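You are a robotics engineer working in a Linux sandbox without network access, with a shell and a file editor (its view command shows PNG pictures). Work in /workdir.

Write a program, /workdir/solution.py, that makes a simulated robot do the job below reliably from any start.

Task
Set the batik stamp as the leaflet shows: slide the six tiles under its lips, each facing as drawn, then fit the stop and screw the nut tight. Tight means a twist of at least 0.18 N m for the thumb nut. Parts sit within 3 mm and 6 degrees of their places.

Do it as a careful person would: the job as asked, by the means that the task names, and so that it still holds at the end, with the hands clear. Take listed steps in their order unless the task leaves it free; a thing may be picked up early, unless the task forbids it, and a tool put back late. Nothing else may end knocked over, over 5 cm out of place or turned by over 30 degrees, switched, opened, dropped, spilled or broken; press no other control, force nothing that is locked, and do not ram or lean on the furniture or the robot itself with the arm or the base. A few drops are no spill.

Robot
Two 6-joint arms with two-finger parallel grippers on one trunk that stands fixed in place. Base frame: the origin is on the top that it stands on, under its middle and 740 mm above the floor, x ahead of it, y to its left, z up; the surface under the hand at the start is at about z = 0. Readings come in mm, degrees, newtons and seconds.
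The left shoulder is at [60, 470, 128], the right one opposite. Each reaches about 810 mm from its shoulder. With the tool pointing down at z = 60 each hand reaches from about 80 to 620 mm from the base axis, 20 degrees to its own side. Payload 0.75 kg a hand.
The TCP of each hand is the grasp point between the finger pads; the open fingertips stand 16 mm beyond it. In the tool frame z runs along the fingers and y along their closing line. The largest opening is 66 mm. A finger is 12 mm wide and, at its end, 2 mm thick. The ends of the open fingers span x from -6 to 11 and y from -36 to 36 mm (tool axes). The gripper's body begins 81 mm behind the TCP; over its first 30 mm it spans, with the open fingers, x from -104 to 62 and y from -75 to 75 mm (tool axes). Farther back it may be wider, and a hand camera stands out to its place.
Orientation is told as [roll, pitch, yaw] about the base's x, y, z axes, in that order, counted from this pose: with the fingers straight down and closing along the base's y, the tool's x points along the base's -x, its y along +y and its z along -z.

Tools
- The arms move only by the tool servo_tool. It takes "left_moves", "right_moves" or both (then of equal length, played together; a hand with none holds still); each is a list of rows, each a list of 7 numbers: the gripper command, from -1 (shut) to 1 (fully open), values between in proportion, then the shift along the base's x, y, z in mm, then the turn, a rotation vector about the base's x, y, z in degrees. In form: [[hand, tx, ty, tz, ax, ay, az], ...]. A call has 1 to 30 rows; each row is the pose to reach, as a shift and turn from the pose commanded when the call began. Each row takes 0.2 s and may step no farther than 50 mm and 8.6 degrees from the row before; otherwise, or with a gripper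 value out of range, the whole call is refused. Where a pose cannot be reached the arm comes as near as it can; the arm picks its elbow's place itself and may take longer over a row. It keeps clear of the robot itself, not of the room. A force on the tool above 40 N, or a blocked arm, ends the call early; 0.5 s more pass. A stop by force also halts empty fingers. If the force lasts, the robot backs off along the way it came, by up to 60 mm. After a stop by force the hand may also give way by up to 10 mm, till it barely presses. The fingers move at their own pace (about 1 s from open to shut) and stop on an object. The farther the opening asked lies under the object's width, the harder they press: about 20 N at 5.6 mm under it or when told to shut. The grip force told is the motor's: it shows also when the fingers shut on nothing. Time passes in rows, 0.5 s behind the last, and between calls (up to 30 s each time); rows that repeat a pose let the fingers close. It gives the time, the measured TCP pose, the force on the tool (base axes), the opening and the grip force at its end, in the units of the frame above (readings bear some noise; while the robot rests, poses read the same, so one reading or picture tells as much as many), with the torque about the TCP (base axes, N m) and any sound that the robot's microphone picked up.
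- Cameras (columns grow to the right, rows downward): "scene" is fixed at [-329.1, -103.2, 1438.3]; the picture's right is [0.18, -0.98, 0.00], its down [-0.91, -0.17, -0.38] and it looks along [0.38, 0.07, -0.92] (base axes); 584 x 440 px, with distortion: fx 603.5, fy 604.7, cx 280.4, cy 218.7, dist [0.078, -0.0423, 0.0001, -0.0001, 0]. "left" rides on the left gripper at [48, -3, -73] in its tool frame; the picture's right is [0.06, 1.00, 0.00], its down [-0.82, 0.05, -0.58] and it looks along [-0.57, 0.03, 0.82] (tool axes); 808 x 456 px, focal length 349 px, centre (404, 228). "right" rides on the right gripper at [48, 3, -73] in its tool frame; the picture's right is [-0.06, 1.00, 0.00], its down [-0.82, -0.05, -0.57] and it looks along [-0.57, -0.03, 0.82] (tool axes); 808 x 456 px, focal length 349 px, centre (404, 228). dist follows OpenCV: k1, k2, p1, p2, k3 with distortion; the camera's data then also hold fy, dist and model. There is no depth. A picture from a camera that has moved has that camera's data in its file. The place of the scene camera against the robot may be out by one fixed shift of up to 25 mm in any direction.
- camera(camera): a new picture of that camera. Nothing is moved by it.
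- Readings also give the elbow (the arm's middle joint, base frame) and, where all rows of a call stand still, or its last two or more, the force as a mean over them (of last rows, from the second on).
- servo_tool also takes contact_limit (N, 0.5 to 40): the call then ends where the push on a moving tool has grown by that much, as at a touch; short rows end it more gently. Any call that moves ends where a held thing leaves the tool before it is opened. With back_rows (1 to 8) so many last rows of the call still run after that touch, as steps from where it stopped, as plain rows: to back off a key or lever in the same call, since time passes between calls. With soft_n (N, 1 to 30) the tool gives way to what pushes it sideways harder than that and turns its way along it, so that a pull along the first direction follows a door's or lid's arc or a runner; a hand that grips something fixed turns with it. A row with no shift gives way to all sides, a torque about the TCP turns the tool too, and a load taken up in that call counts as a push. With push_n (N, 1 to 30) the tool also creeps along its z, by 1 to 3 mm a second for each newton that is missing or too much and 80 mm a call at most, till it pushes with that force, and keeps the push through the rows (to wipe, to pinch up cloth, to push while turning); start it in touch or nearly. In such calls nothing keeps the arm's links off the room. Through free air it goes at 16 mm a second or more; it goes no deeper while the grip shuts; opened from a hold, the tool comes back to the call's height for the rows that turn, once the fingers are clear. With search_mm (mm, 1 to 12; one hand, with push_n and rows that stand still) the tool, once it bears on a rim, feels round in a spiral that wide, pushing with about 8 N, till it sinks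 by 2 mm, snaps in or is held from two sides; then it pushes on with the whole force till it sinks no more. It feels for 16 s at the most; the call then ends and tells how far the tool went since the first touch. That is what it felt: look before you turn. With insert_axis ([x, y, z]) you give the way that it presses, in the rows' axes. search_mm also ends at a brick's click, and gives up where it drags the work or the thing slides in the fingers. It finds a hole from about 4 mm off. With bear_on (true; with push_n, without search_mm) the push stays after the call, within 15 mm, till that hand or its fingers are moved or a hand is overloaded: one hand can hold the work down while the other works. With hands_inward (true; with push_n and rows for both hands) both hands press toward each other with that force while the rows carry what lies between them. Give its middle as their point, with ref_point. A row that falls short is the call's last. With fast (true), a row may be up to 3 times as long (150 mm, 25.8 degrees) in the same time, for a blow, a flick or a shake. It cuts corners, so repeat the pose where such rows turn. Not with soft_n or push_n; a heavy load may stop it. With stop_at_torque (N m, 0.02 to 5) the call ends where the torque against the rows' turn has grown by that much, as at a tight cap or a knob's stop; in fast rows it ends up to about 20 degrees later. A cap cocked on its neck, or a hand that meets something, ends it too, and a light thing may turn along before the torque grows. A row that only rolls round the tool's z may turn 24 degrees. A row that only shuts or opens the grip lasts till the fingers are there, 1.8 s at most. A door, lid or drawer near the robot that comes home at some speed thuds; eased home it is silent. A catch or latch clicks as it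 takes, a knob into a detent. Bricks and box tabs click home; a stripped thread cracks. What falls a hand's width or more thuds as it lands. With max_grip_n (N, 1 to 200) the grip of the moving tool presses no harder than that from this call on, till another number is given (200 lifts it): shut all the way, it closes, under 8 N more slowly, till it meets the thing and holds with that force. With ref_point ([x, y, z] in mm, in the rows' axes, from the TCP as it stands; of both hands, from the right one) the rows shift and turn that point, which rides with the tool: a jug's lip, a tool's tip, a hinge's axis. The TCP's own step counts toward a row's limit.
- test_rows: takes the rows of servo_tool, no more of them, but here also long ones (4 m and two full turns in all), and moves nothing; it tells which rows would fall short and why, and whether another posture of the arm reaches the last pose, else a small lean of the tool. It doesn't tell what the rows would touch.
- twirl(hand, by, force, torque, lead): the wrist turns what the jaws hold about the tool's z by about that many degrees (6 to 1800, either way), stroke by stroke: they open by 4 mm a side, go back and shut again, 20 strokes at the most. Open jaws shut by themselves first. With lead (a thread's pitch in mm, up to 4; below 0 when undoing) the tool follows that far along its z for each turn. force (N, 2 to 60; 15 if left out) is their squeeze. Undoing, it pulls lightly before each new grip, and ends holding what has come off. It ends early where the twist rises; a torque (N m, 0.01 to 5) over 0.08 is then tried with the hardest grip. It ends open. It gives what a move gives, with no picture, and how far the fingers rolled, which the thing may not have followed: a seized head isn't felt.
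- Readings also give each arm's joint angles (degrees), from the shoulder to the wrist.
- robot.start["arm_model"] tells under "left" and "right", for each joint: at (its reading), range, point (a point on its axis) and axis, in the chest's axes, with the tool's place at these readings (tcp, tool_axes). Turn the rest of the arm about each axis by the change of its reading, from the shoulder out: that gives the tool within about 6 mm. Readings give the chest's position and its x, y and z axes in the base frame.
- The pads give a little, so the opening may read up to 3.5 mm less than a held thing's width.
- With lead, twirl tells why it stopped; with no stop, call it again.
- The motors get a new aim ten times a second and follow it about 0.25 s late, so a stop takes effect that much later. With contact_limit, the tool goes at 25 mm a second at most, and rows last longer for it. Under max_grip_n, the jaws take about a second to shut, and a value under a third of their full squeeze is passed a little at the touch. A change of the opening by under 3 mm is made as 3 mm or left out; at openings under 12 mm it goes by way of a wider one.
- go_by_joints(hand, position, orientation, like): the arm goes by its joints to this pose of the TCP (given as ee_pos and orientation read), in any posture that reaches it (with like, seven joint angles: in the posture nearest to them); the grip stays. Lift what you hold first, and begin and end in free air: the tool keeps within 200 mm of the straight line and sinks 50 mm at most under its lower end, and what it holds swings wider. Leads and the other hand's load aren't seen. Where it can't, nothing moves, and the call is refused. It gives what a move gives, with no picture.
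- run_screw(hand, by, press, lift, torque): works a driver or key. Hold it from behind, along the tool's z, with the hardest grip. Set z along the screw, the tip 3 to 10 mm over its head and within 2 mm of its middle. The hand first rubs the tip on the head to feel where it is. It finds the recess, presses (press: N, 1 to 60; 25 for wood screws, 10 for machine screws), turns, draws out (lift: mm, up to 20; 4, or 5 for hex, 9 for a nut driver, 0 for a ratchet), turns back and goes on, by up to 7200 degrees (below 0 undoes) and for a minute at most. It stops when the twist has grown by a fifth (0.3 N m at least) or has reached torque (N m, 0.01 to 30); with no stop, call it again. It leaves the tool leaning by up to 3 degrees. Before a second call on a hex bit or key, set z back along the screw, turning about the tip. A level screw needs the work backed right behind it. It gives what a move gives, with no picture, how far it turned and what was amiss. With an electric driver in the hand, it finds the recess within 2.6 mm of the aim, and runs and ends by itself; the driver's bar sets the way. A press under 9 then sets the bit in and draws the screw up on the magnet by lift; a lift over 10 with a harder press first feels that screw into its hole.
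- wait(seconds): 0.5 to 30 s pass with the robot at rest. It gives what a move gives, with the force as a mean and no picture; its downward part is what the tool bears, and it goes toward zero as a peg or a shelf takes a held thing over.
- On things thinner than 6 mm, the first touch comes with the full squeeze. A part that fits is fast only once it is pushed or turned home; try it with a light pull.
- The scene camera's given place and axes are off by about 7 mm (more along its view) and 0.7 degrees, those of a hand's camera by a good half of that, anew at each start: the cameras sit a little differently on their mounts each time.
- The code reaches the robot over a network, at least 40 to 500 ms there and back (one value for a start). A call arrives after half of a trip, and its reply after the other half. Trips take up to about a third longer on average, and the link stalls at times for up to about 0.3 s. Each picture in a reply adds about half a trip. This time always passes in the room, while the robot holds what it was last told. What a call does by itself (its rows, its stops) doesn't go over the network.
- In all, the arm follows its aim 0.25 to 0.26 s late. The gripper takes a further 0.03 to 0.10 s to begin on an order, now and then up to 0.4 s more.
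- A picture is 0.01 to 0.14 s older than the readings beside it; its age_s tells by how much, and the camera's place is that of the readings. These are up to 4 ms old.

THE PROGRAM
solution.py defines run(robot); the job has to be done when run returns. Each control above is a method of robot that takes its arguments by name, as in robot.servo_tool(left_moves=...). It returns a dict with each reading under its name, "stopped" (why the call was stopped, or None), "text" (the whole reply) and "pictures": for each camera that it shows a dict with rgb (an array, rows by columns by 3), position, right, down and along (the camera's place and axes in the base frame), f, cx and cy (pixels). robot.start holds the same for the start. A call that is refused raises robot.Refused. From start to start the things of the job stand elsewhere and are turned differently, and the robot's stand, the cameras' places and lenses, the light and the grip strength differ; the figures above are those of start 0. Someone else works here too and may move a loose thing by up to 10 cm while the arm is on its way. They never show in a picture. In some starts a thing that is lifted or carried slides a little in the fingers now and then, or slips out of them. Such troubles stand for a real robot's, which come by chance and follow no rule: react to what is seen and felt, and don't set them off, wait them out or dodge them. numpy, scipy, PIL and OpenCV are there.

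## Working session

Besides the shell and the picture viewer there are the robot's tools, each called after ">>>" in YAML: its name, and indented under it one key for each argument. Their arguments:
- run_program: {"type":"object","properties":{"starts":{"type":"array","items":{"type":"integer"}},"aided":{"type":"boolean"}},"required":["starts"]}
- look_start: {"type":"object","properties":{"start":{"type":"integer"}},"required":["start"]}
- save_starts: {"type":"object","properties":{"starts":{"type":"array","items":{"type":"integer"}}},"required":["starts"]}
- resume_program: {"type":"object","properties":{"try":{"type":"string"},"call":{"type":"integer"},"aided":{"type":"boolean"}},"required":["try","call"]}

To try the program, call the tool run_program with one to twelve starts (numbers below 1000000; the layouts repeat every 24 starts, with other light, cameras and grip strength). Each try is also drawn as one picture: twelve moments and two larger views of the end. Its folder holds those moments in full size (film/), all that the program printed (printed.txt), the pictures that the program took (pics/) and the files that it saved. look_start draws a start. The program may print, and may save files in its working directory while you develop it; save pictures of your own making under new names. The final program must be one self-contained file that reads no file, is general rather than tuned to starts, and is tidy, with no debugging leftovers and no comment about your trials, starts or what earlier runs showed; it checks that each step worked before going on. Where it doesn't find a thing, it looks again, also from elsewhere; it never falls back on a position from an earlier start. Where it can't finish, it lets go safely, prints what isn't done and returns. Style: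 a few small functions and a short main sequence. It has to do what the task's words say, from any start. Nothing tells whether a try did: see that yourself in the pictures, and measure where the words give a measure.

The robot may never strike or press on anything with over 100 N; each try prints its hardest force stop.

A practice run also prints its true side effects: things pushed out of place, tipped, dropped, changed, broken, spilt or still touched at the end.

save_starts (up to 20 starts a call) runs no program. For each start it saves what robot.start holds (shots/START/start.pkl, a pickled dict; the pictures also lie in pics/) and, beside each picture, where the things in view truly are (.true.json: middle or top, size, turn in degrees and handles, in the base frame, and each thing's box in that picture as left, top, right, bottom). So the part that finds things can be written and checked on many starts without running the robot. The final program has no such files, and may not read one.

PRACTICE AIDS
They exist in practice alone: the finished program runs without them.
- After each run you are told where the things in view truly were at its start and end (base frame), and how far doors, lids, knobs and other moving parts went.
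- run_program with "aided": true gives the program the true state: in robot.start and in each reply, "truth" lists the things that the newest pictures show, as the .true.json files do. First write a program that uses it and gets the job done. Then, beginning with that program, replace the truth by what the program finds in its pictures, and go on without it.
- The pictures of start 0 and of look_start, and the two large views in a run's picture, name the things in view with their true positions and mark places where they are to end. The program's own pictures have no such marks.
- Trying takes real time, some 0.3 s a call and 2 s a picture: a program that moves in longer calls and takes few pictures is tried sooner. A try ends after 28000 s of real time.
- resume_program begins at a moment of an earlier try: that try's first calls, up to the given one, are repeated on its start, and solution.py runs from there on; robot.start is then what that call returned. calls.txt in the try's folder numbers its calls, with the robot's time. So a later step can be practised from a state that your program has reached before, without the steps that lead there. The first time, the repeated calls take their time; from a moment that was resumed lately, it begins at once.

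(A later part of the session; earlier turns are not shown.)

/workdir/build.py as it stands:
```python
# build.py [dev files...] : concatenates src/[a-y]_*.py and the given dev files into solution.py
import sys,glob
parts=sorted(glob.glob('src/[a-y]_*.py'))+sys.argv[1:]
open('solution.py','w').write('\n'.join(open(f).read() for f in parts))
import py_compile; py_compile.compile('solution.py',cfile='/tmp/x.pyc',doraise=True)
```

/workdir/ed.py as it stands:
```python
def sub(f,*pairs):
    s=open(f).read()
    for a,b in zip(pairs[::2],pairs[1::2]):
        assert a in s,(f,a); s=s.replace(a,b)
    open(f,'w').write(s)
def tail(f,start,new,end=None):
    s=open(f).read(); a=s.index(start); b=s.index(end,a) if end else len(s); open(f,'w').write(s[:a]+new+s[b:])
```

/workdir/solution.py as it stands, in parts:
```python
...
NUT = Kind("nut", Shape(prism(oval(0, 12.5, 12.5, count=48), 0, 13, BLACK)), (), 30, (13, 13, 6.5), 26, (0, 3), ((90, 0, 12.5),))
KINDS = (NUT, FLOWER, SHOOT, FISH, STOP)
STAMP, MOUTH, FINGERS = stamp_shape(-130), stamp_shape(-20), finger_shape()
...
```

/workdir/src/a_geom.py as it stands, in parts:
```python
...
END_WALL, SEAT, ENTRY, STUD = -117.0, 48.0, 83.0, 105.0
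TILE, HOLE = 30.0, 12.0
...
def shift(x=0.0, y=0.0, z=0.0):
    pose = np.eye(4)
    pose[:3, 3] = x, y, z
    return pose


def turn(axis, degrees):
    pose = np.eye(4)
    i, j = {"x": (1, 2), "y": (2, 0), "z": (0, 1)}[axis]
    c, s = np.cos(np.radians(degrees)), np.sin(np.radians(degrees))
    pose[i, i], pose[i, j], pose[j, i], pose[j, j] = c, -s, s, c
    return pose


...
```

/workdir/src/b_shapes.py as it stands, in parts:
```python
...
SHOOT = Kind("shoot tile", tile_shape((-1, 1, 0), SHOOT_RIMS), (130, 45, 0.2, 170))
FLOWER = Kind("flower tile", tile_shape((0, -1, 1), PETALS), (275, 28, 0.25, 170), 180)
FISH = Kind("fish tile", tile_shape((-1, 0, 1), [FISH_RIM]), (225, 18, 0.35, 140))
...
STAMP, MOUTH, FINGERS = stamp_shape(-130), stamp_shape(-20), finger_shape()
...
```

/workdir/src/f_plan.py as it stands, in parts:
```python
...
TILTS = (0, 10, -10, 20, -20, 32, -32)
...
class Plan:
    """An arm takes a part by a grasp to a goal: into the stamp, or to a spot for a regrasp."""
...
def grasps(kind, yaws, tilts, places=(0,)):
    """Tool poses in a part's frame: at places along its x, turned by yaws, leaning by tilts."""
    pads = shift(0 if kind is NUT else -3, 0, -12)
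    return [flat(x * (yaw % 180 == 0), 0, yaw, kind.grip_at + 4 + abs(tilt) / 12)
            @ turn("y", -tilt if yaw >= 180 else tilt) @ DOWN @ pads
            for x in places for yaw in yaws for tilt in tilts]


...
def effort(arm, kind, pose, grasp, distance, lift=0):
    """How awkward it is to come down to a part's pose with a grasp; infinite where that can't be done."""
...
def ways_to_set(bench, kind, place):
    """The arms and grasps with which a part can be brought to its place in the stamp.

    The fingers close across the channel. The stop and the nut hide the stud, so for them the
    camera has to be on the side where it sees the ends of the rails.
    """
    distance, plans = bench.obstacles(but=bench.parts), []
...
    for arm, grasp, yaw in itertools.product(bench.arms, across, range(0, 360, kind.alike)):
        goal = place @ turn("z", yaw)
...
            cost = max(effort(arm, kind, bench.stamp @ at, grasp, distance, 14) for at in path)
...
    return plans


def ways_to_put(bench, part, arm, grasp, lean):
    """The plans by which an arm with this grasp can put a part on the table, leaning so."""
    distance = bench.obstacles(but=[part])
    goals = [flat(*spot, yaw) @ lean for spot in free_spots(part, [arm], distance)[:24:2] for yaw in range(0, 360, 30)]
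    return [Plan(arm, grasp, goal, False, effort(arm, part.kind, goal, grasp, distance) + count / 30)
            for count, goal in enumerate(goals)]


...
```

```bash
cd /workdir && python - <<'E'
from ed import *
tail('src/f_plan.py','    across = {NUT','''    across = grasps(kind, (0, 180), TILTS[:5], (HOLE, HOLE / 2) if kind is STOP else (0,))
    across = grasps(kind, range(0, 360, 30), (0,)) if kind is NUT else across
    for arm, grasp, yaw in itertools.product(bench.arms, across, range(0, 360, kind.alike)):
        goal = place @ turn("z", yaw)
        if kind in TILES or (goal @ grasp)[0, 0] > 0.9:
            path = [goal] + [shift(SEAT - ENTRY + 6) @ goal] * (kind in TILES)
            cost = max(effort(arm, kind, bench.stamp @ at, grasp, distance, 14) for at in path)
            plans.append(Plan(arm, grasp, goal, True, 2 * cost))
    return plans


''','def ways_to_put')
sub('src/b_shapes.py','KINDS = (NUT, FLOWER, SHOOT, FISH, STOP)','TILES = (FLOWER, SHOOT, FISH)\nKINDS = (NUT, *TILES, STOP)')
E
OMP_NUM_THREADS=1 python sim.py n 5 4 | cut -c1-300; python build.py dev/trace.py
```

```text
5 1s sh l>(260,0):39 r:1 | fl r:24 | fi r:33 | fi r:25 | fl rt10:33 | sh rt20:52 | st r>(-10,-270)t10:48 r:4 | nu r:3 
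4 0s sh rt10:22 | fl rt10:32 | fi r:21 | fi lt10:35 | fl l:22 | sh rt10:33 | st l:9 | nu l:1 
```

>>> run_program:
  starts: [53,49,56,58]

```text
start 53: the program ran to its end; ended at 904 s after 473 calls; force stops 0; side effects: cap nut is still touched; picture: runs/015_start53/film.png
truly, at the start (base frame, mm): shoot tile middle [133.0, 163.0, 15.0], turned 64.0 degrees; flower tile middle [10.0, -146.0, 15.0], turned -166.0 degrees; fish tile middle [287.0, -103.0, 15.0], turned -51.0 degrees; fish tile middle [285.0, -230.0, 15.0], turned 160.0 degrees; flower tile middle [96.0, 103.0, 15.0], turned 60.0 degrees; shoot tile middle [-34.0, 152.0, 15.0], turned 157.0 degrees; end stop middle [32.0, -320.0, 5.0], turned 68.0 degrees; thumb nut middle [68.0, -160.0, 7.0], turned 23.0 degrees; stamp back middle [140.0, -100.0, 49.0], turned -90.0 degrees; leaflet middle [444.0, -149.0, 133.0], turned -85.0 degrees
truly, at the end (base frame, mm): shoot tile middle [140.0, -148.0, 81.0], turned 90.0 degrees; flower tile middle [141.0, -28.0, 81.0], turned -90.0 degrees; fish tile middle [140.0, -88.0, 81.0], turned 90.0 degrees; fish tile middle [140.0, -58.0, 81.0], turned -90.0 degrees; flower tile middle [140.0, -118.0, 81.0], turned 90.0 degrees; shoot tile middle [140.0, 2.0, 81.0], turned -90.0 degrees; end stop middle [140.0, -192.0, 71.0], turned -91.0 degrees; thumb nut middle [138.0, -186.0, 121.0], turned 105.0 degrees; stamp back middle [140.0, -100.0, 49.0], turned -90.0 degrees; leaflet middle [444.0, -149.0, 133.0], turned -85.0 degrees
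set_tile: the right arm did not get there (stopped in row 6 (right hand): the held thing left the tool; the commanded pose is now the measured one)
fit_stop: the right arm did not get there (stopped in row 5 (right hand): the held thing left the tool; the commanded pose is now the measured one)
fit_stop: the right arm did not get there (stopped in row 7 (right hand): the held thing left the tool; the commanded pose is now the measured one)
screw_nut: the nut is not in the fingers as it was
screw_nut: the nut is not in the fingers as it was
screw_nut: the nut is not in the fingers as it was
screw_nut: the nut is not in the fingers as it was
screw_nut: the nut is not in the fingers as it was
screw_nut: the nut is not in the fingers as it was
screw_nut: the nut is not in the fingers as it was
screw_nut: the nut is not in the fingers as it was
screw_nut did not work

start 49: the program ran to its end; ended at 921 s after 543 calls; force stops 0; side effects: cap nut is still touched; picture: runs/015_start49/film.png
truly, at the start (base frame, mm): shoot tile middle [235.0, -65.0, 15.0], turned -3.0 degrees; flower tile middle [44.0, -175.0, 15.0], turned 35.0 degrees; fish tile middle [205.0, 114.0, 15.0], turned 74.0 degrees; fish tile middle [240.0, -172.0, 15.0], turned -93.0 degrees; flower tile middle [183.0, 264.0, 15.0], turned -146.0 degrees; shoot tile middle [339.0, 185.0, 15.0], turned -48.0 degrees; end stop middle [354.0, -401.0, 5.0], turned -134.0 degrees; thumb nut middle [259.0, -338.0, 7.0], turned 62.0 degrees; leaflet middle [400.0, -100.0, 133.0], turned -92.0 degrees; stamp back middle [140.0, -100.0, 49.0], turned -90.0 degrees
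truly, at the end (base frame, mm): shoot tile middle [140.0, 2.0, 81.0], turned -90.0 degrees; flower tile middle [140.0, -118.0, 81.0], turned 90.0 degrees; fish tile middle [140.0, -88.0, 81.0], turned 90.0 degrees; fish tile middle [140.0, -58.0, 81.0], turned -90.0 degrees; flower tile middle [140.0, -28.0, 81.0], turned -90.0 degrees; shoot tile middle [140.0, -148.0, 81.0], turned 90.0 degrees; end stop middle [139.0, -194.0, 71.0], turned -90.0 degrees; thumb nut middle [140.0, -185.0, 118.0], turned -172.0 degrees; stamp back middle [140.0, -100.0, 49.0], turned -90.0 degrees; leaflet middle [400.0, -100.0, 133.0], turned -92.0 degrees
fit_stop: no free way for the right arm
screw_nut: the nut is not in the fingers as it was
screw_nut: the nut is not in the fingers as it was
screw_nut: the nut is not in the fingers as it was
screw_nut: the nut is not in the fingers as it was
screw_nut: the nut is not in the fingers as it was
screw_nut: the nut is not in the fingers as it was
screw_nut: the nut is not in the fingers as it was
screw_nut: the nut is not in the fingers as it was
screw_nut did not work

start 56: the program ran to its end; ended at 604 s after 316 calls; force stops 0; side effects: cap tile2 is still touched; picture: runs/015_start56/film.png
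truly, at the start (base frame, mm): shoot tile middle [274.0, 132.0, 15.0], turned -89.0 degrees; flower tile middle [22.0, -306.0, 15.0], turned -167.0 degrees; fish tile middle [11.0, 235.0, 15.0], turned -58.0 degrees; fish tile middle [150.0, -115.0, 15.0], turned -118.0 degrees; flower tile middle [109.0, 297.0, 15.0], turned 74.0 degrees; shoot tile middle [192.0, 271.0, 15.0], turned -76.0 degrees; end stop middle [141.0, -225.0, 5.0], turned -125.0 degrees; thumb nut middle [240.0, -80.0, 7.0], turned -133.0 degrees; leaflet middle [446.0, 104.0, 133.0], turned -82.0 degrees; stamp back middle [140.0, 100.0, 49.0], turned -90.0 degrees
truly, at the end (base frame, mm): shoot tile middle [140.0, 111.0, 81.0], turned -90.0 degrees; flower tile middle [140.0, 81.0, 81.0], turned 90.0 degrees; fish tile middle [139.0, 14.0, 90.0], turned 90.0 degrees; fish tile middle [140.0, 51.0, 81.0], turned -90.0 degrees; flower tile middle [109.0, 297.0, 15.0], turned 74.0 degrees; shoot tile middle [192.0, 271.0, 15.0], turned -76.0 degrees; end stop middle [141.0, -225.0, 5.0], turned -125.0 degrees; thumb nut middle [240.0, -80.0, 7.0], turned -133.0 degrees; stamp back middle [140.0, 100.0, 49.0], turned -90.0 degrees; leaflet middle [446.0, 104.0, 133.0], turned -82.0 degrees
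set_tile: the stamp was not seen from close by
set_tile: the stamp was not seen from close by
set_tile: the stamp was not seen from close by
set_tile: the left arm did not get there (stopped in row 7 (left hand): the held thing left the tool; the commanded pose is now the measured one)
set_tile: the stamp was not seen from close by
set_tile: the stamp was not seen from close by
set_tile: the stamp was not seen from close by
set_tile: the stamp was not seen from close by
set_tile did not work

start 58: the program ran to its end; ended at 2120 s after 857 calls; force stops 0; side effects: cap nut is still touched; picture: runs/015_start58/film.png
truly, at the start (base frame, mm): shoot tile middle [151.0, 212.0, 15.0], turned -138.0 degrees; flower tile middle [218.0, -257.0, 15.0], turned 116.0 degrees; fish tile middle [217.0, -9.0, 15.0], turned 63.0 degrees; fish tile middle [233.0, -180.0, 15.0], turned 8.0 degrees; flower tile middle [138.0, 303.0, 15.0], turned 1.0 degrees; shoot tile middle [223.0, 118.0, 15.0], turned -85.0 degrees; end stop middle [410.0, -379.0, 5.0], turned -175.0 degrees; thumb nut middle [46.0, -302.0, 7.0], turned -44.0 degrees; stamp back middle [140.0, -100.0, 49.0], turned -90.0 degrees; leaflet middle [441.0, -79.0, 133.0], turned -81.0 degrees
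truly, at the end (base frame, mm): shoot tile middle [140.0, 2.0, 81.0], turned -90.0 degrees; flower tile middle [140.0, -28.0, 81.0], turned 90.0 degrees; fish tile middle [140.0, -88.0, 81.0], turned 90.0 degrees; fish tile middle [140.0, -58.0, 81.0], turned -90.0 degrees; flower tile middle [140.0, -118.0, 81.0], turned 90.0 degrees; shoot tile middle [140.0, -148.0, 81.0], turned 91.0 degrees; end stop middle [140.0, -193.0, 71.0], turned -90.0 degrees; thumb nut middle [135.0, -185.0, 125.0], turned -12.0 degrees; stamp back middle [140.0, -100.0, 49.0], turned -90.0 degrees; leaflet middle [441.0, -79.0, 133.0], turned -81.0 degrees
set_tile: the shoot tile could not be picked up
set_tile: the shoot tile could not be picked up
set_tile: the shoot tile could not be picked up
screw_nut: the nut is not in the fingers as it was
screw_nut: the nut is not in the fingers as it was
screw_nut: the nut is not in the fingers as it was
screw_nut: the nut is not in the fingers as it was
screw_nut: the nut is not in the fingers as it was
screw_nut: the right arm did not get there (stopped in row 10 (right hand): the held thing left the tool; the commanded pose is now the measured one)
screw_nut: the nut is not in the fingers as it was
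screw_nut: the nut is not in the fingers as it was
screw_nut did not work
```

```bash
cd /workdir && ls && cat src/a_geom.py src/b_shapes.py src/c_view.py
```

```text
body.pkl
build.py
cams.pkl
crop.py
dev
ed.py
fobs.pkl
layouts.pkl
lib.py
mont.py
old
ov.py
pics
resume.py
runs
scams.pkl
shots
show.py
sim.py
solution.py
src
start0
t1.py
t10.py
t2.py
t3.py
t4.py
t5.py
t6.py
t7.py
t8.py
t9.py
v
"""Sets the batik stamp: six tiles under the lips, then the stop, then the thumb nut.

The hand cameras measure the stamp, the fingers and each part by fitting their outlines. These
measurements also calibrate the arms. Lengths are in mm, poses are 4 x 4 matrices.
"""
import functools
import itertools
from dataclasses import dataclass, replace

import cv2
import numpy as np
from numpy.linalg import inv, norm
from scipy.spatial.transform import Rotation

# Heights over the table and places along the stamp, from its middle toward the stud.
FLOOR, RAIL_TOP, STUD_TOP = 67.0, 71.0, 87.0
END_WALL, SEAT, ENTRY, STUD = -117.0, 48.0, 83.0, 105.0
TILE, HOLE = 30.0, 12.0
SHOULDER = {"left": np.array([60.0, 470.0, 128.0]), "right": np.array([60.0, -470.0, 128.0])}
UPPER_ARM, CRANK, FOREARM, HAND, TIP = np.hypot(60, 300), np.arctan2(60, 300), 300.0, 199.8, 16.0
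LIMITS = np.array([[-170, -100, 24, -170, 13, -173], [170, 68, 172, 170, 121, 173]])


class Failed(Exception):
    """A step did not work."""


# ---------------------------------------------------------------- poses and kinematics

def shift(x=0.0, y=0.0, z=0.0):
    pose = np.eye(4)
    pose[:3, 3] = x, y, z
    return pose


def turn(axis, degrees):
    pose = np.eye(4)
    i, j = {"x": (1, 2), "y": (2, 0), "z": (0, 1)}[axis]
    c, s = np.cos(np.radians(degrees)), np.sin(np.radians(degrees))
    pose[i, i], pose[i, j], pose[j, i], pose[j, j] = c, -s, s, c
    return pose


def flat(x, y, yaw, z=0.0):
    return shift(x, y, z) @ turn("z", yaw)


def yaw_of(pose):
    return np.degrees(np.arctan2(pose[1, 0], pose[0, 0]))


def apply(pose, points):
    return np.asarray(points, float) @ pose[:3, :3].T + pose[:3, 3]


def as_pose(step):
    """The pose of a shift and a rotation vector in degrees."""
    pose = shift(*step[:3])
    pose[:3, :3] = cv2.Rodrigues(np.radians(step[3:]))[0]
    return pose


def as_step(pose):
    return np.r_[pose[:3, 3], Rotation.from_matrix(pose[:3, :3]).as_rotvec(degrees=True)]


DOWN = turn("y", 180)


def links(side, q):
    """The elbow's, the wrist's and the tool's pose at joint angles q."""
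    upper = shift(*SHOULDER[side]) @ turn("z", q[0]) @ turn("y", q[1])
    elbow = upper @ shift(UPPER_ARM * np.sin(CRANK), 0, UPPER_ARM * np.cos(CRANK)) @ turn("y", q[2])
    wrist = elbow @ shift(z=FOREARM) @ turn("z", q[3]) @ turn("y", q[4])
    return elbow, wrist, wrist @ turn("z", q[5]) @ shift(z=HAND)


def forward(side, q):
    return links(side, q)[2]


def inverse(side, pose):
    """The joint angles, elbow up, that give a tool pose; NaN where it is out of reach."""
    wrist = apply(pose, (0, 0, -HAND)) - SHOULDER[side]
    far = norm(wrist)
    if not 60 < far < UPPER_ARM + FOREARM:
        return np.full(6, np.nan)
    waist = np.arctan2(wrist[1], wrist[0])
    lift = np.arccos((UPPER_ARM**2 + far**2 - FOREARM**2) / (2 * UPPER_ARM * far))
    bend = np.arccos((UPPER_ARM**2 + FOREARM**2 - far**2) / (2 * UPPER_ARM * FOREARM))
    q = np.degrees([waist, np.arctan2(norm(wrist[:2]), wrist[2]) - lift - CRANK, np.pi - bend + CRANK])
    m = (turn("z", q[0]) @ turn("y", q[1] + q[2])).T @ pose
    return np.r_[q, np.degrees([np.arctan2(m[1, 2], m[0, 2]), np.arccos(np.clip(m[2, 2], -1, 1)),
                                np.arctan2(m[2, 1], -m[2, 0])])]


def within_limits(q, margin=0.0):
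    return (q > LIMITS[0] + margin).all() and (q < LIMITS[1] - margin).all()


def slopes(function, x, step=1e-3):
    """The Jacobian of a function at x."""
    here = function(x)
    return np.array([function(x + step * unit) - here for unit in np.eye(len(x))]).T / step


# ---------------------------------------------------------------- models of the things

UP = np.array([0.0, 0.0, 1.0])
# Weights of red, green and blue that are larger on the thing than next to it.
BRASS, COPPER, STEEL, RED, BLACK = (0, 1, -1), (1, 0, -1), (-1, 0, 1), (1, -1, 0), (-0.33, -0.33, -0.33)


class Shape:
    """Samples along edges. One shows where its own face looks at the camera and the other doesn't."""

    def __init__(self, rows):
        self.points, self.along, self.own, self.other, self.colour = np.array(rows, float).swapaxes(0, 1)
        self.black = (self.colour == BLACK).all()


def edge(a, b, colour, own=UP, other=None, pitch=1.5):
    """The samples from a to b, with the own face on their left."""
    a, b = np.array(a, float), np.array(b, float)
    length = norm(b - a)
    count = max(1, int(length / pitch))
    other = -np.asarray(own) if other is None else other
    return [(a + (b - a) * (i + 1) / (count + 1), (b - a) / length, own, other, colour) for i in range(count)]


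def twin_edges(a, b, *how):
    """An edge and its mirror image across y = 0."""
    return edge(a, b, *how) + edge(np.multiply(b, (1, -1, 1)), np.multiply(a, (1, -1, 1)), *how)


def ring(corners, z, colour, pitch=1.5):
    """The rim of a level face whose corners run anticlockwise."""
    return [row for a, b in zip(corners, np.roll(corners, -1, 0))
            for row in edge((*a, z), (*b, z), colour, pitch=pitch)]


def prism(corners, low, high, colour, pitch=1.5):
    """The silhouette of an upright convex prism."""
    rows, after = [], np.roll(corners, -1, 0)
    faces = [np.r_[b[1] - a[1], a[0] - b[0], 0] for a, b in zip(corners, after)]
    for i, (a, b) in enumerate(zip(corners, after)):
        for start, end, own, other in (((*a, high), (*b, high), UP, faces[i]),
                                       ((*a, low), (*b, low), faces[i], -UP),
                                       ((*a, high), (*a, low), faces[i], faces[i - 1])):
            rows += edge(start, end, colour, own, other, pitch) + edge(end, start, colour, other, own, pitch)
    return rows


def oblong(x, y, cut=0.0):
    corners = [(x, y - cut), (x - cut, y), (cut - x, y), (-x, y - cut)] if cut else [(x, y), (-x, y)]
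    return corners + [(-a, -b) for a, b in corners]


def oval(x, a, b, yaw=0, count=14):
    angles = np.linspace(0, 2 * np.pi, count, endpoint=False)
    a, b = np.array([a, b]) / np.cos(np.pi / count)
    return apply(turn("z", yaw), np.c_[x + a * np.cos(angles), b * np.sin(angles), 0 * angles])[:, :2]


def stamp_shape(start):
    """The brass end wall, rails and lips and the stud, from a place along the stamp on."""
    rows = ring([(END_WALL, -26), (END_WALL, 26), (-125, 26), (-125, -26)], 75, BRASS, 2)
    rows += prism(oval(STUD, 3, 3, count=16), FLOOR, STUD_TOP - 1.5, STEEL)
    rail = [(68, 21.1, RAIL_TOP), (125, 21.1, RAIL_TOP), (125, 26, RAIL_TOP), (68, 26, RAIL_TOP)]
    lip = [(-114, 15.4, 73.2), (60.1, 15.4, 73.2), (64.1, 16.6, 73.2), (64.1, 21, 73.2)]
    for a, b in (*zip(rail, rail[1:]), *zip(lip, lip[1:]), ((63, 26, 73.2), (-114, 26, 73.2))):
        rows += twin_edges(a, b, BRASS, UP, -UP, 0.7 if norm(np.subtract(a, b)) < 9 else 2.5)
    return Shape([row for row in rows if row[0][0] > start])


def finger_shape():
    """The ends of the fully open fingers, in the tool's frame."""
    lines = [((-1.6, 33, TIP), (-6.9, 33.5, -10)), ((8.4, 33, TIP), (-1.6, 33, TIP)), ((11.1, 43.7, 0), (8.4, 34, TIP))]
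    return Shape([row for a, b in lines for row in twin_edges(a, b, BLACK, -UP)])


def tile_shape(paint, rims):
    """A painted block on a brass foot, with a raised copper design."""
    design = [row for rim in rims for row in ring(np.array(rim), 29, COPPER, 1.0)]
    return Shape(prism(oblong(15, 20, 2), 0, 3, BRASS, 2.5) + prism(oblong(14.65, 14.65), 3, 26, paint) + design)


@dataclass(frozen=True, eq=False)
class Kind:
    """A kind of part: how it looks, how it is gripped and how it can lie."""
    name: str
    shape: Shape
    colour: tuple                   # hue, its range, least saturation, greatest value; none for black
    alike: int = 360                # the turn after which it is the same again
    half: tuple = (15, 20, 14.5)    # half sizes
    width: float = 30               # between the fingers
    grip_at: float = 12             # height of the fingertips over its foot
    falls: tuple = ((90, 0, 15), (90, 180, 15), (103, 90, 17), (103, 270, 17), (180, 90, 14.5))

    def span(self, grasp):
        """Its width between the fingers of a tool at this pose in its frame."""
        return 2 * self.half[0] if abs(grasp[0, 1]) > 0.7 else self.width

    def fallen(self):
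        """Its poses when it has fallen over toward x, each from a lean, a spin and its middle's height."""
        return [shift(z=z) @ turn("y", lean) @ flat(0, 0, spin, -self.half[2]) for lean, spin, z in self.falls]


FISH_RIM = [*np.roll(oval(3.5, 9.5, 6.8, count=20), 9, 0)[:-1], (-13, 8), (-10.5, 0), (-13, -8)]
SHOOT_RIMS = [[(0, 13.3), (-12.2, -12), (12.2, -12)], [(0, 1.8), (4.3, -7), (-4.3, -7)]]
PETALS = [oval(8.3, 4.7, 3.1, yaw, 10) for yaw in range(0, 360, 60)]
STOP_RIMS = prism(oblong(28.7, 19.7, 2), 0, 10, RED) + ring(oval(HOLE, 3.5, 3.5, count=20)[::-1], 10, RED)
SHOOT = Kind("shoot tile", tile_shape((-1, 1, 0), SHOOT_RIMS), (130, 45, 0.2, 170))
FLOWER = Kind("flower tile", tile_shape((0, -1, 1), PETALS), (275, 28, 0.25, 170), 180)
FISH = Kind("fish tile", tile_shape((-1, 0, 1), [FISH_RIM]), (225, 18, 0.35, 140))
STOP = Kind("stop", Shape(STOP_RIMS), (0, 10, 0.55, 400), 360, (29, 20, 5), 40, 4, ())
NUT = Kind("nut", Shape(prism(oval(0, 12.5, 12.5, count=48), 0, 13, BLACK)), (), 30, (13, 13, 6.5), 26, 3, ((90, 0, 12.5),))
TILES = (FLOWER, SHOOT, FISH)
KINDS = (NUT, *TILES, STOP)
STAMP, MOUTH, FINGERS = stamp_shape(-130), stamp_shape(-20), finger_shape()
# The leaflet's design from the closed end on: each tile with its turn against the stamp, whose
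# x runs toward the stud. A fish looks along its own x, a shoot points along its own y.
DESIGN = [(SHOOT, 0), (FLOWER, 0), (FISH, 0), (FISH, 180), (FLOWER, 0), (SHOOT, 180)]
LEAFLET_FACE, LEAFLET_BACK = shift(y=-96) @ turn("x", 62.5), shift(y=96) @ turn("x", 102)


def stamp_probes():
    """Points (x, y, z, weight) on the stamp's orange top and around it."""
    along = [(x, y, 70, 1 if abs(y) < 20 else -1) for x in range(-120, 121, 20) for y in (-38, -18, 0, 18, 38)]
    return np.array(along + [(x, y, 70, -2) for x in (-135, 135) for y in (-18, 0, 18)], float)


def leaflet_probes():
    """Points (x, y, z, weight) on the leaflet's three rows of pictures and on the paper between."""
    spans = [(220, -195, -120), (220, -60, 200), (133, -195, 75), (133, 110, 165),
             (50, -195, -145), (50, -60, 35), (50, 65, 195)]
    rows = [(u, v, 0, 1) for v, a, b in spans for u in np.linspace(a, b, (b - a) // 18 + 1)]
    rows += [(u, v, 0, -0.65) for v in (12, 92, 168, 252) for u in range(-190, 200, 20)]
    rows = np.array(rows + [(u, v, 0, -2) for u, v in ((-118, 50), (50, 50), (195, 133), (-100, 220))])
    return np.c_[apply(LEAFLET_FACE, rows[:, :3]), rows[:, 3]]


@functools.cache
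def hand_points(gap):
    """Points on the fingers, the gripper's body and the camera, in the tool's frame."""
    levels = np.array([(16, -2, 9, 2), (0, -7, 12, 11), (-40, -22, 28, 25), (-80, -30, 30, 25)], float)
    points = []
    for z in (16, 8, 0, -10, -20, -30, -42, -55, -68):
        back, front, thick = (np.interp(-z, -levels[:, 0], column) for column in levels.T[1:])
        points += [(x, s * (gap / 2 + y), z) for x in np.linspace(back, front, 3) for y in (0, thick) for s in (-1, 1)]
    points += itertools.product((-30, 0, 30), np.linspace(-75, 75, 7), (-81, -105))
    points += itertools.product((40, 62), (-12, 12), (-65, -95))
    points += itertools.product((-115, -88, -60), (-25, 0, 25), (-95, -135))
    points += itertools.product((-30, 30), (-30, 30), (-130, -160, -190))
    return np.array(points, float)

# ---------------------------------------------------------------- pictures

@dataclass
class Fit:
    """A thing's pose in the camera, how well its outline matched and the pose's information matrix."""
    pose: np.ndarray
    matched: int
    share: float
    info: np.ndarray

    @property
    def score(self):
        return self.matched * self.share


class View:
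    """A picture, balanced so that the grey of the table is 150, with its camera's model."""

    def __init__(self, picture):
        rgb = picture["rgb"].astype(np.float32)
        some = rgb[::5, ::5].reshape(-1, 3)
        top = some.max(1)
        pale = some[(top > 70) & (top < 253) & (some.min(1) > 0.7 * top)]
        grey = np.median(pale, 0) if len(pale) > 50 else np.full(3, 150.0)
        self.rgb = cv2.GaussianBlur(rgb * (150 / grey).astype(np.float32), (0, 0), 0.7)
        self.hue, self.sat, self.value = cv2.split(cv2.cvtColor(self.rgb, cv2.COLOR_RGB2HSV))
        black = ((self.value < 92) & ((self.sat - 0.12) * self.value < 4)).astype(np.uint8)
        self.black = cv2.morphologyEx(black, cv2.MORPH_OPEN, np.ones((5, 5), np.uint8))
        self.covered = cv2.dilate(self.black, np.ones((7, 7), np.uint8))
        self.focal = np.array([picture["f"], picture.get("fy", picture["f"])])
        self.centre = np.array([picture["cx"], picture["cy"]]) - 0.5
        self.k1, self.k2 = picture.get("dist", (0, 0))[:2]
        self.pose = shift(*picture["position"])
        axes = np.array([picture["right"], picture["down"], picture["along"]]).T
        self.pose[:3, :3] = Rotation.from_matrix(axes).as_matrix()

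    def bulge(self, rays):
        square = np.minimum((rays**2).sum(-1, keepdims=True), 1.0)
        return 1 + self.k1 * square + self.k2 * square**2

    def pixels(self, points):
        """Where points, given in the camera's frame, are in the picture."""
        rays = points[..., :2] / np.maximum(points[..., 2:], 1.0)
        return rays * self.bulge(rays) * self.focal + self.centre

    def where(self, points):
        """Where points, given in the base frame, are in the picture."""
        return self.pixels(apply(inv(self.pose), points))

    def on_level(self, pixels, z):
        """The points at height z that these pixels show."""
        rays = (np.asarray(pixels, float) - self.centre) / self.focal
        rays = rays / self.bulge(rays / self.bulge(rays))
        rays = np.concatenate([rays, np.ones_like(rays[..., :1])], -1) @ self.pose[:3, :3].T
        return self.pose[:3, 3] + rays * (z - self.pose[2, 3]) / np.minimum(rays[..., 2:], -1e-3)

    def lookup(self, image, pixels, outside=0):
        column, row = np.moveaxis(np.rint(pixels).astype(int), -1, 0)
        height, width = image.shape[:2]
        inside = (column > 2) & (column < width - 3) & (row > 2) & (row < height - 3)
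        return np.where(inside, image[row * inside, column * inside], outside)

    def in_sight(self, shape, pose, blockers):
        """The samples of a shape's outline that the camera can see at this pose."""
        eye = inv(pose)[:3, 3] - shape.points
        seen = ((eye * shape.own).sum(1) > 0) & ((eye * shape.other).sum(1) < 0)
        points = apply(pose, shape.points)
        cover = self.covered * (not shape.black)
        seen &= (points[:, 2] > 20) & (self.lookup(cover, self.pixels(points), 1) == 0)
        return np.flatnonzero(seen & ~hidden(np.zeros(3), points, blockers))

    def edges(self, shape, chosen, pose, reach):
        """For each chosen sample the best edge within reach pixels: its place, normal and validity."""
        here = self.pixels(apply(pose, shape.points[chosen]))
        along = self.pixels(apply(pose, shape.points[chosen] + 0.1 * shape.along[chosen])) - here
        along /= norm(along, axis=1, keepdims=True) + 1e-9
        out = np.c_[-along[:, 1], along[:, 0]]
        steps = np.arange(-reach - 1, reach + 1.01, 0.5)
        grid = here[:, None] + steps[None, :, None] * out[:, None]
        colours = sum(cv2.remap(self.rgb, (grid + k * along[:, None]).astype(np.float32), None,
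                                cv2.INTER_LINEAR, borderMode=cv2.BORDER_REPLICATE) for k in (-1, 0, 1))
        profile = (colours * shape.colour[chosen, None]).sum(2) / 3
        drop, steps = profile[:, :-2] - profile[:, 2:], steps[1:-1]
        peaks = (drop[:, 1:-1] >= drop[:, :-2]) & (drop[:, 1:-1] > drop[:, 2:])
        score = drop[:, 1:-1] * peaks * np.exp(-0.5 * (steps[1:-1] / reach) ** 2)
        best = score.argmax(1) + 1
        a, b, c = (drop[np.arange(len(best)), best + k] for k in (-1, 0, 1))
        found = here + out * (steps[best] + 0.25 * (a - c) / np.minimum(a - 2 * b + c, -1e-6))[:, None]
        return found, out, score.max(1) > 3.5

    def fit(self, shape, pose, guess, spread, reaches, blockers):
        """Fits a shape's outline from a pose on. The guess is good to spread (mm and degrees, own axes)."""
        prior = np.diag(1 / np.square(np.asarray(spread, float)))
        for reach in reaches:
            chosen = self.in_sight(shape, pose, blockers)
            if len(chosen) < 8:
                return Fit(guess, 0, 0.0, np.zeros((6, 6)))
            found, out, valid = self.edges(shape, chosen, pose, reach)
            points, found, out = shape.points[chosen][valid], found[valid], out[valid]
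            for _ in range(3):
                seen = apply(pose, points)
                miss = ((found - self.pixels(seen)) * out).sum(1)
                depth = np.maximum(seen[:, 2:], 1.0)
                pull = np.c_[out, -(out * seen[:, :2]).sum(1)[:, None] / depth] * self.focal[0] / depth
                pull = pull @ pose[:3, :3]
                slope = np.c_[pull, np.radians(np.cross(points, pull))]
                weight = (2.0 / reach / (1 + (4 * miss / reach) ** 2)) ** 2
                info = slope.T @ (slope * weight[:, None])
                step = slope.T @ (weight * miss) - prior @ as_step(inv(guess) @ pose)
                pose = pose @ as_pose(np.linalg.solve(info + prior, step))
        matched = int((abs(miss) < 0.9).sum())
        return Fit(pose, matched, matched / len(chosen), info)

    def best_fit(self, shape, guesses, spread, reaches=(16, 10, 6, 4, 3, 2, 2), blockers=(), anchored=False):
        """The best fit from several guesses. Anchored, what the picture leaves open stays as in the first."""
        fits = [self.fit(shape, guess, guesses[0] if anchored else guess, spread, reaches, blockers) for guess in guesses]
        return max(fits, key=lambda fit: fit.score)

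    def locate(self, probes, mask, cell=5, rim=50):
        """The standing pose at which weighted probes best cover a mask, and how well they do."""
        grid = np.moveaxis(np.mgrid[-550:900:cell, -700:700:cell], 0, -1)
        mask = cv2.GaussianBlur(mask.astype(np.float32), (0, 0), 1.0)
        maps = {z: self.lookup(mask, self.where(np.dstack([grid, np.full(grid.shape[:2], z)])))
                for z in set(probes[:, 2])}
        found = []
        for yaw in range(0, 360, 2):
            cells = np.rint(apply(turn("z", yaw), probes[:, :3])[:, :2] / cell).astype(int)
            score = sum(weight * maps[z][rim + i:i - rim, rim + j:j - rim]
                        for (i, j), (z, weight) in zip(cells, probes[:, 2:].tolist()))
            i, j = np.unravel_index(score.argmax(), score.shape)
            found.append((flat(*grid[rim + i, rim + j], yaw), score[i, j] / np.maximum(probes[:, 3], 0).sum()))
        return max(found, key=lambda pair: pair[1])

    def orange(self):
        r, g, b = np.moveaxis(self.rgb, -1, 0)
        return (b < 0.55 * r) & (g > 0.38 * r) & (g < 0.9 * r) & (r > 50)

    def printed(self):
        return (self.sat > 0.22) & (self.black == 0)

    def blobs(self, kind, level=0.0):
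        """Where at this level there are patches of a kind's colour and size, and how vague each is."""
        mask = self.black
        if kind.colour:
            hue, hue_range, least, brightest = kind.colour
            near = abs((self.hue - hue + 180) % 360 - 180) < hue_range
            mask = (near & (self.sat > least) & (self.value < brightest) & (self.black == 0)).astype(np.uint8)
            mask = cv2.morphologyEx(mask, cv2.MORPH_CLOSE, np.ones((5, 5), np.uint8))
        for outline in cv2.findContours(mask, cv2.RETR_EXTERNAL, cv2.CHAIN_APPROX_NONE)[0]:
            centre, sides, _ = cv2.minAreaRect(outline)
            spot = self.on_level(centre, level + 1.2 * kind.half[2])
            depth = apply(inv(self.pose), spot)[2]
            sides = (np.array(sides) + 1) * depth / self.focal[0] / kind.width
            if 0 < depth < 720 and sides.min() > 0.55 and 0.8 < sides.max() < 2.2:
                cut_off = kind.colour and self.lookup(self.covered, outline[:, 0], 1).mean() > 0.12
                yield spot, max(300, norm(spot - self.pose[:3, 3])) + 300 * bool(cut_off)


def hidden(eye, points, boxes):
    """Which sight lines from the eye to the points pass through one of the boxes (pose, half sizes)."""
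    blocked = np.zeros(len(points), bool)
    for pose, half in boxes:
        start = apply(inv(pose), eye)
        way = apply(inv(pose), points) - start
        way[abs(way) < 1e-6] = 1e-6
        a, b = (-np.asarray(half) - start) / way, (np.asarray(half) - start) / way
        enter, leave = np.minimum(a, b).max(-1), np.maximum(a, b).min(-1)
        blocked |= (enter < leave) & (enter < 1) & (leave > 0)
    return blocked
```

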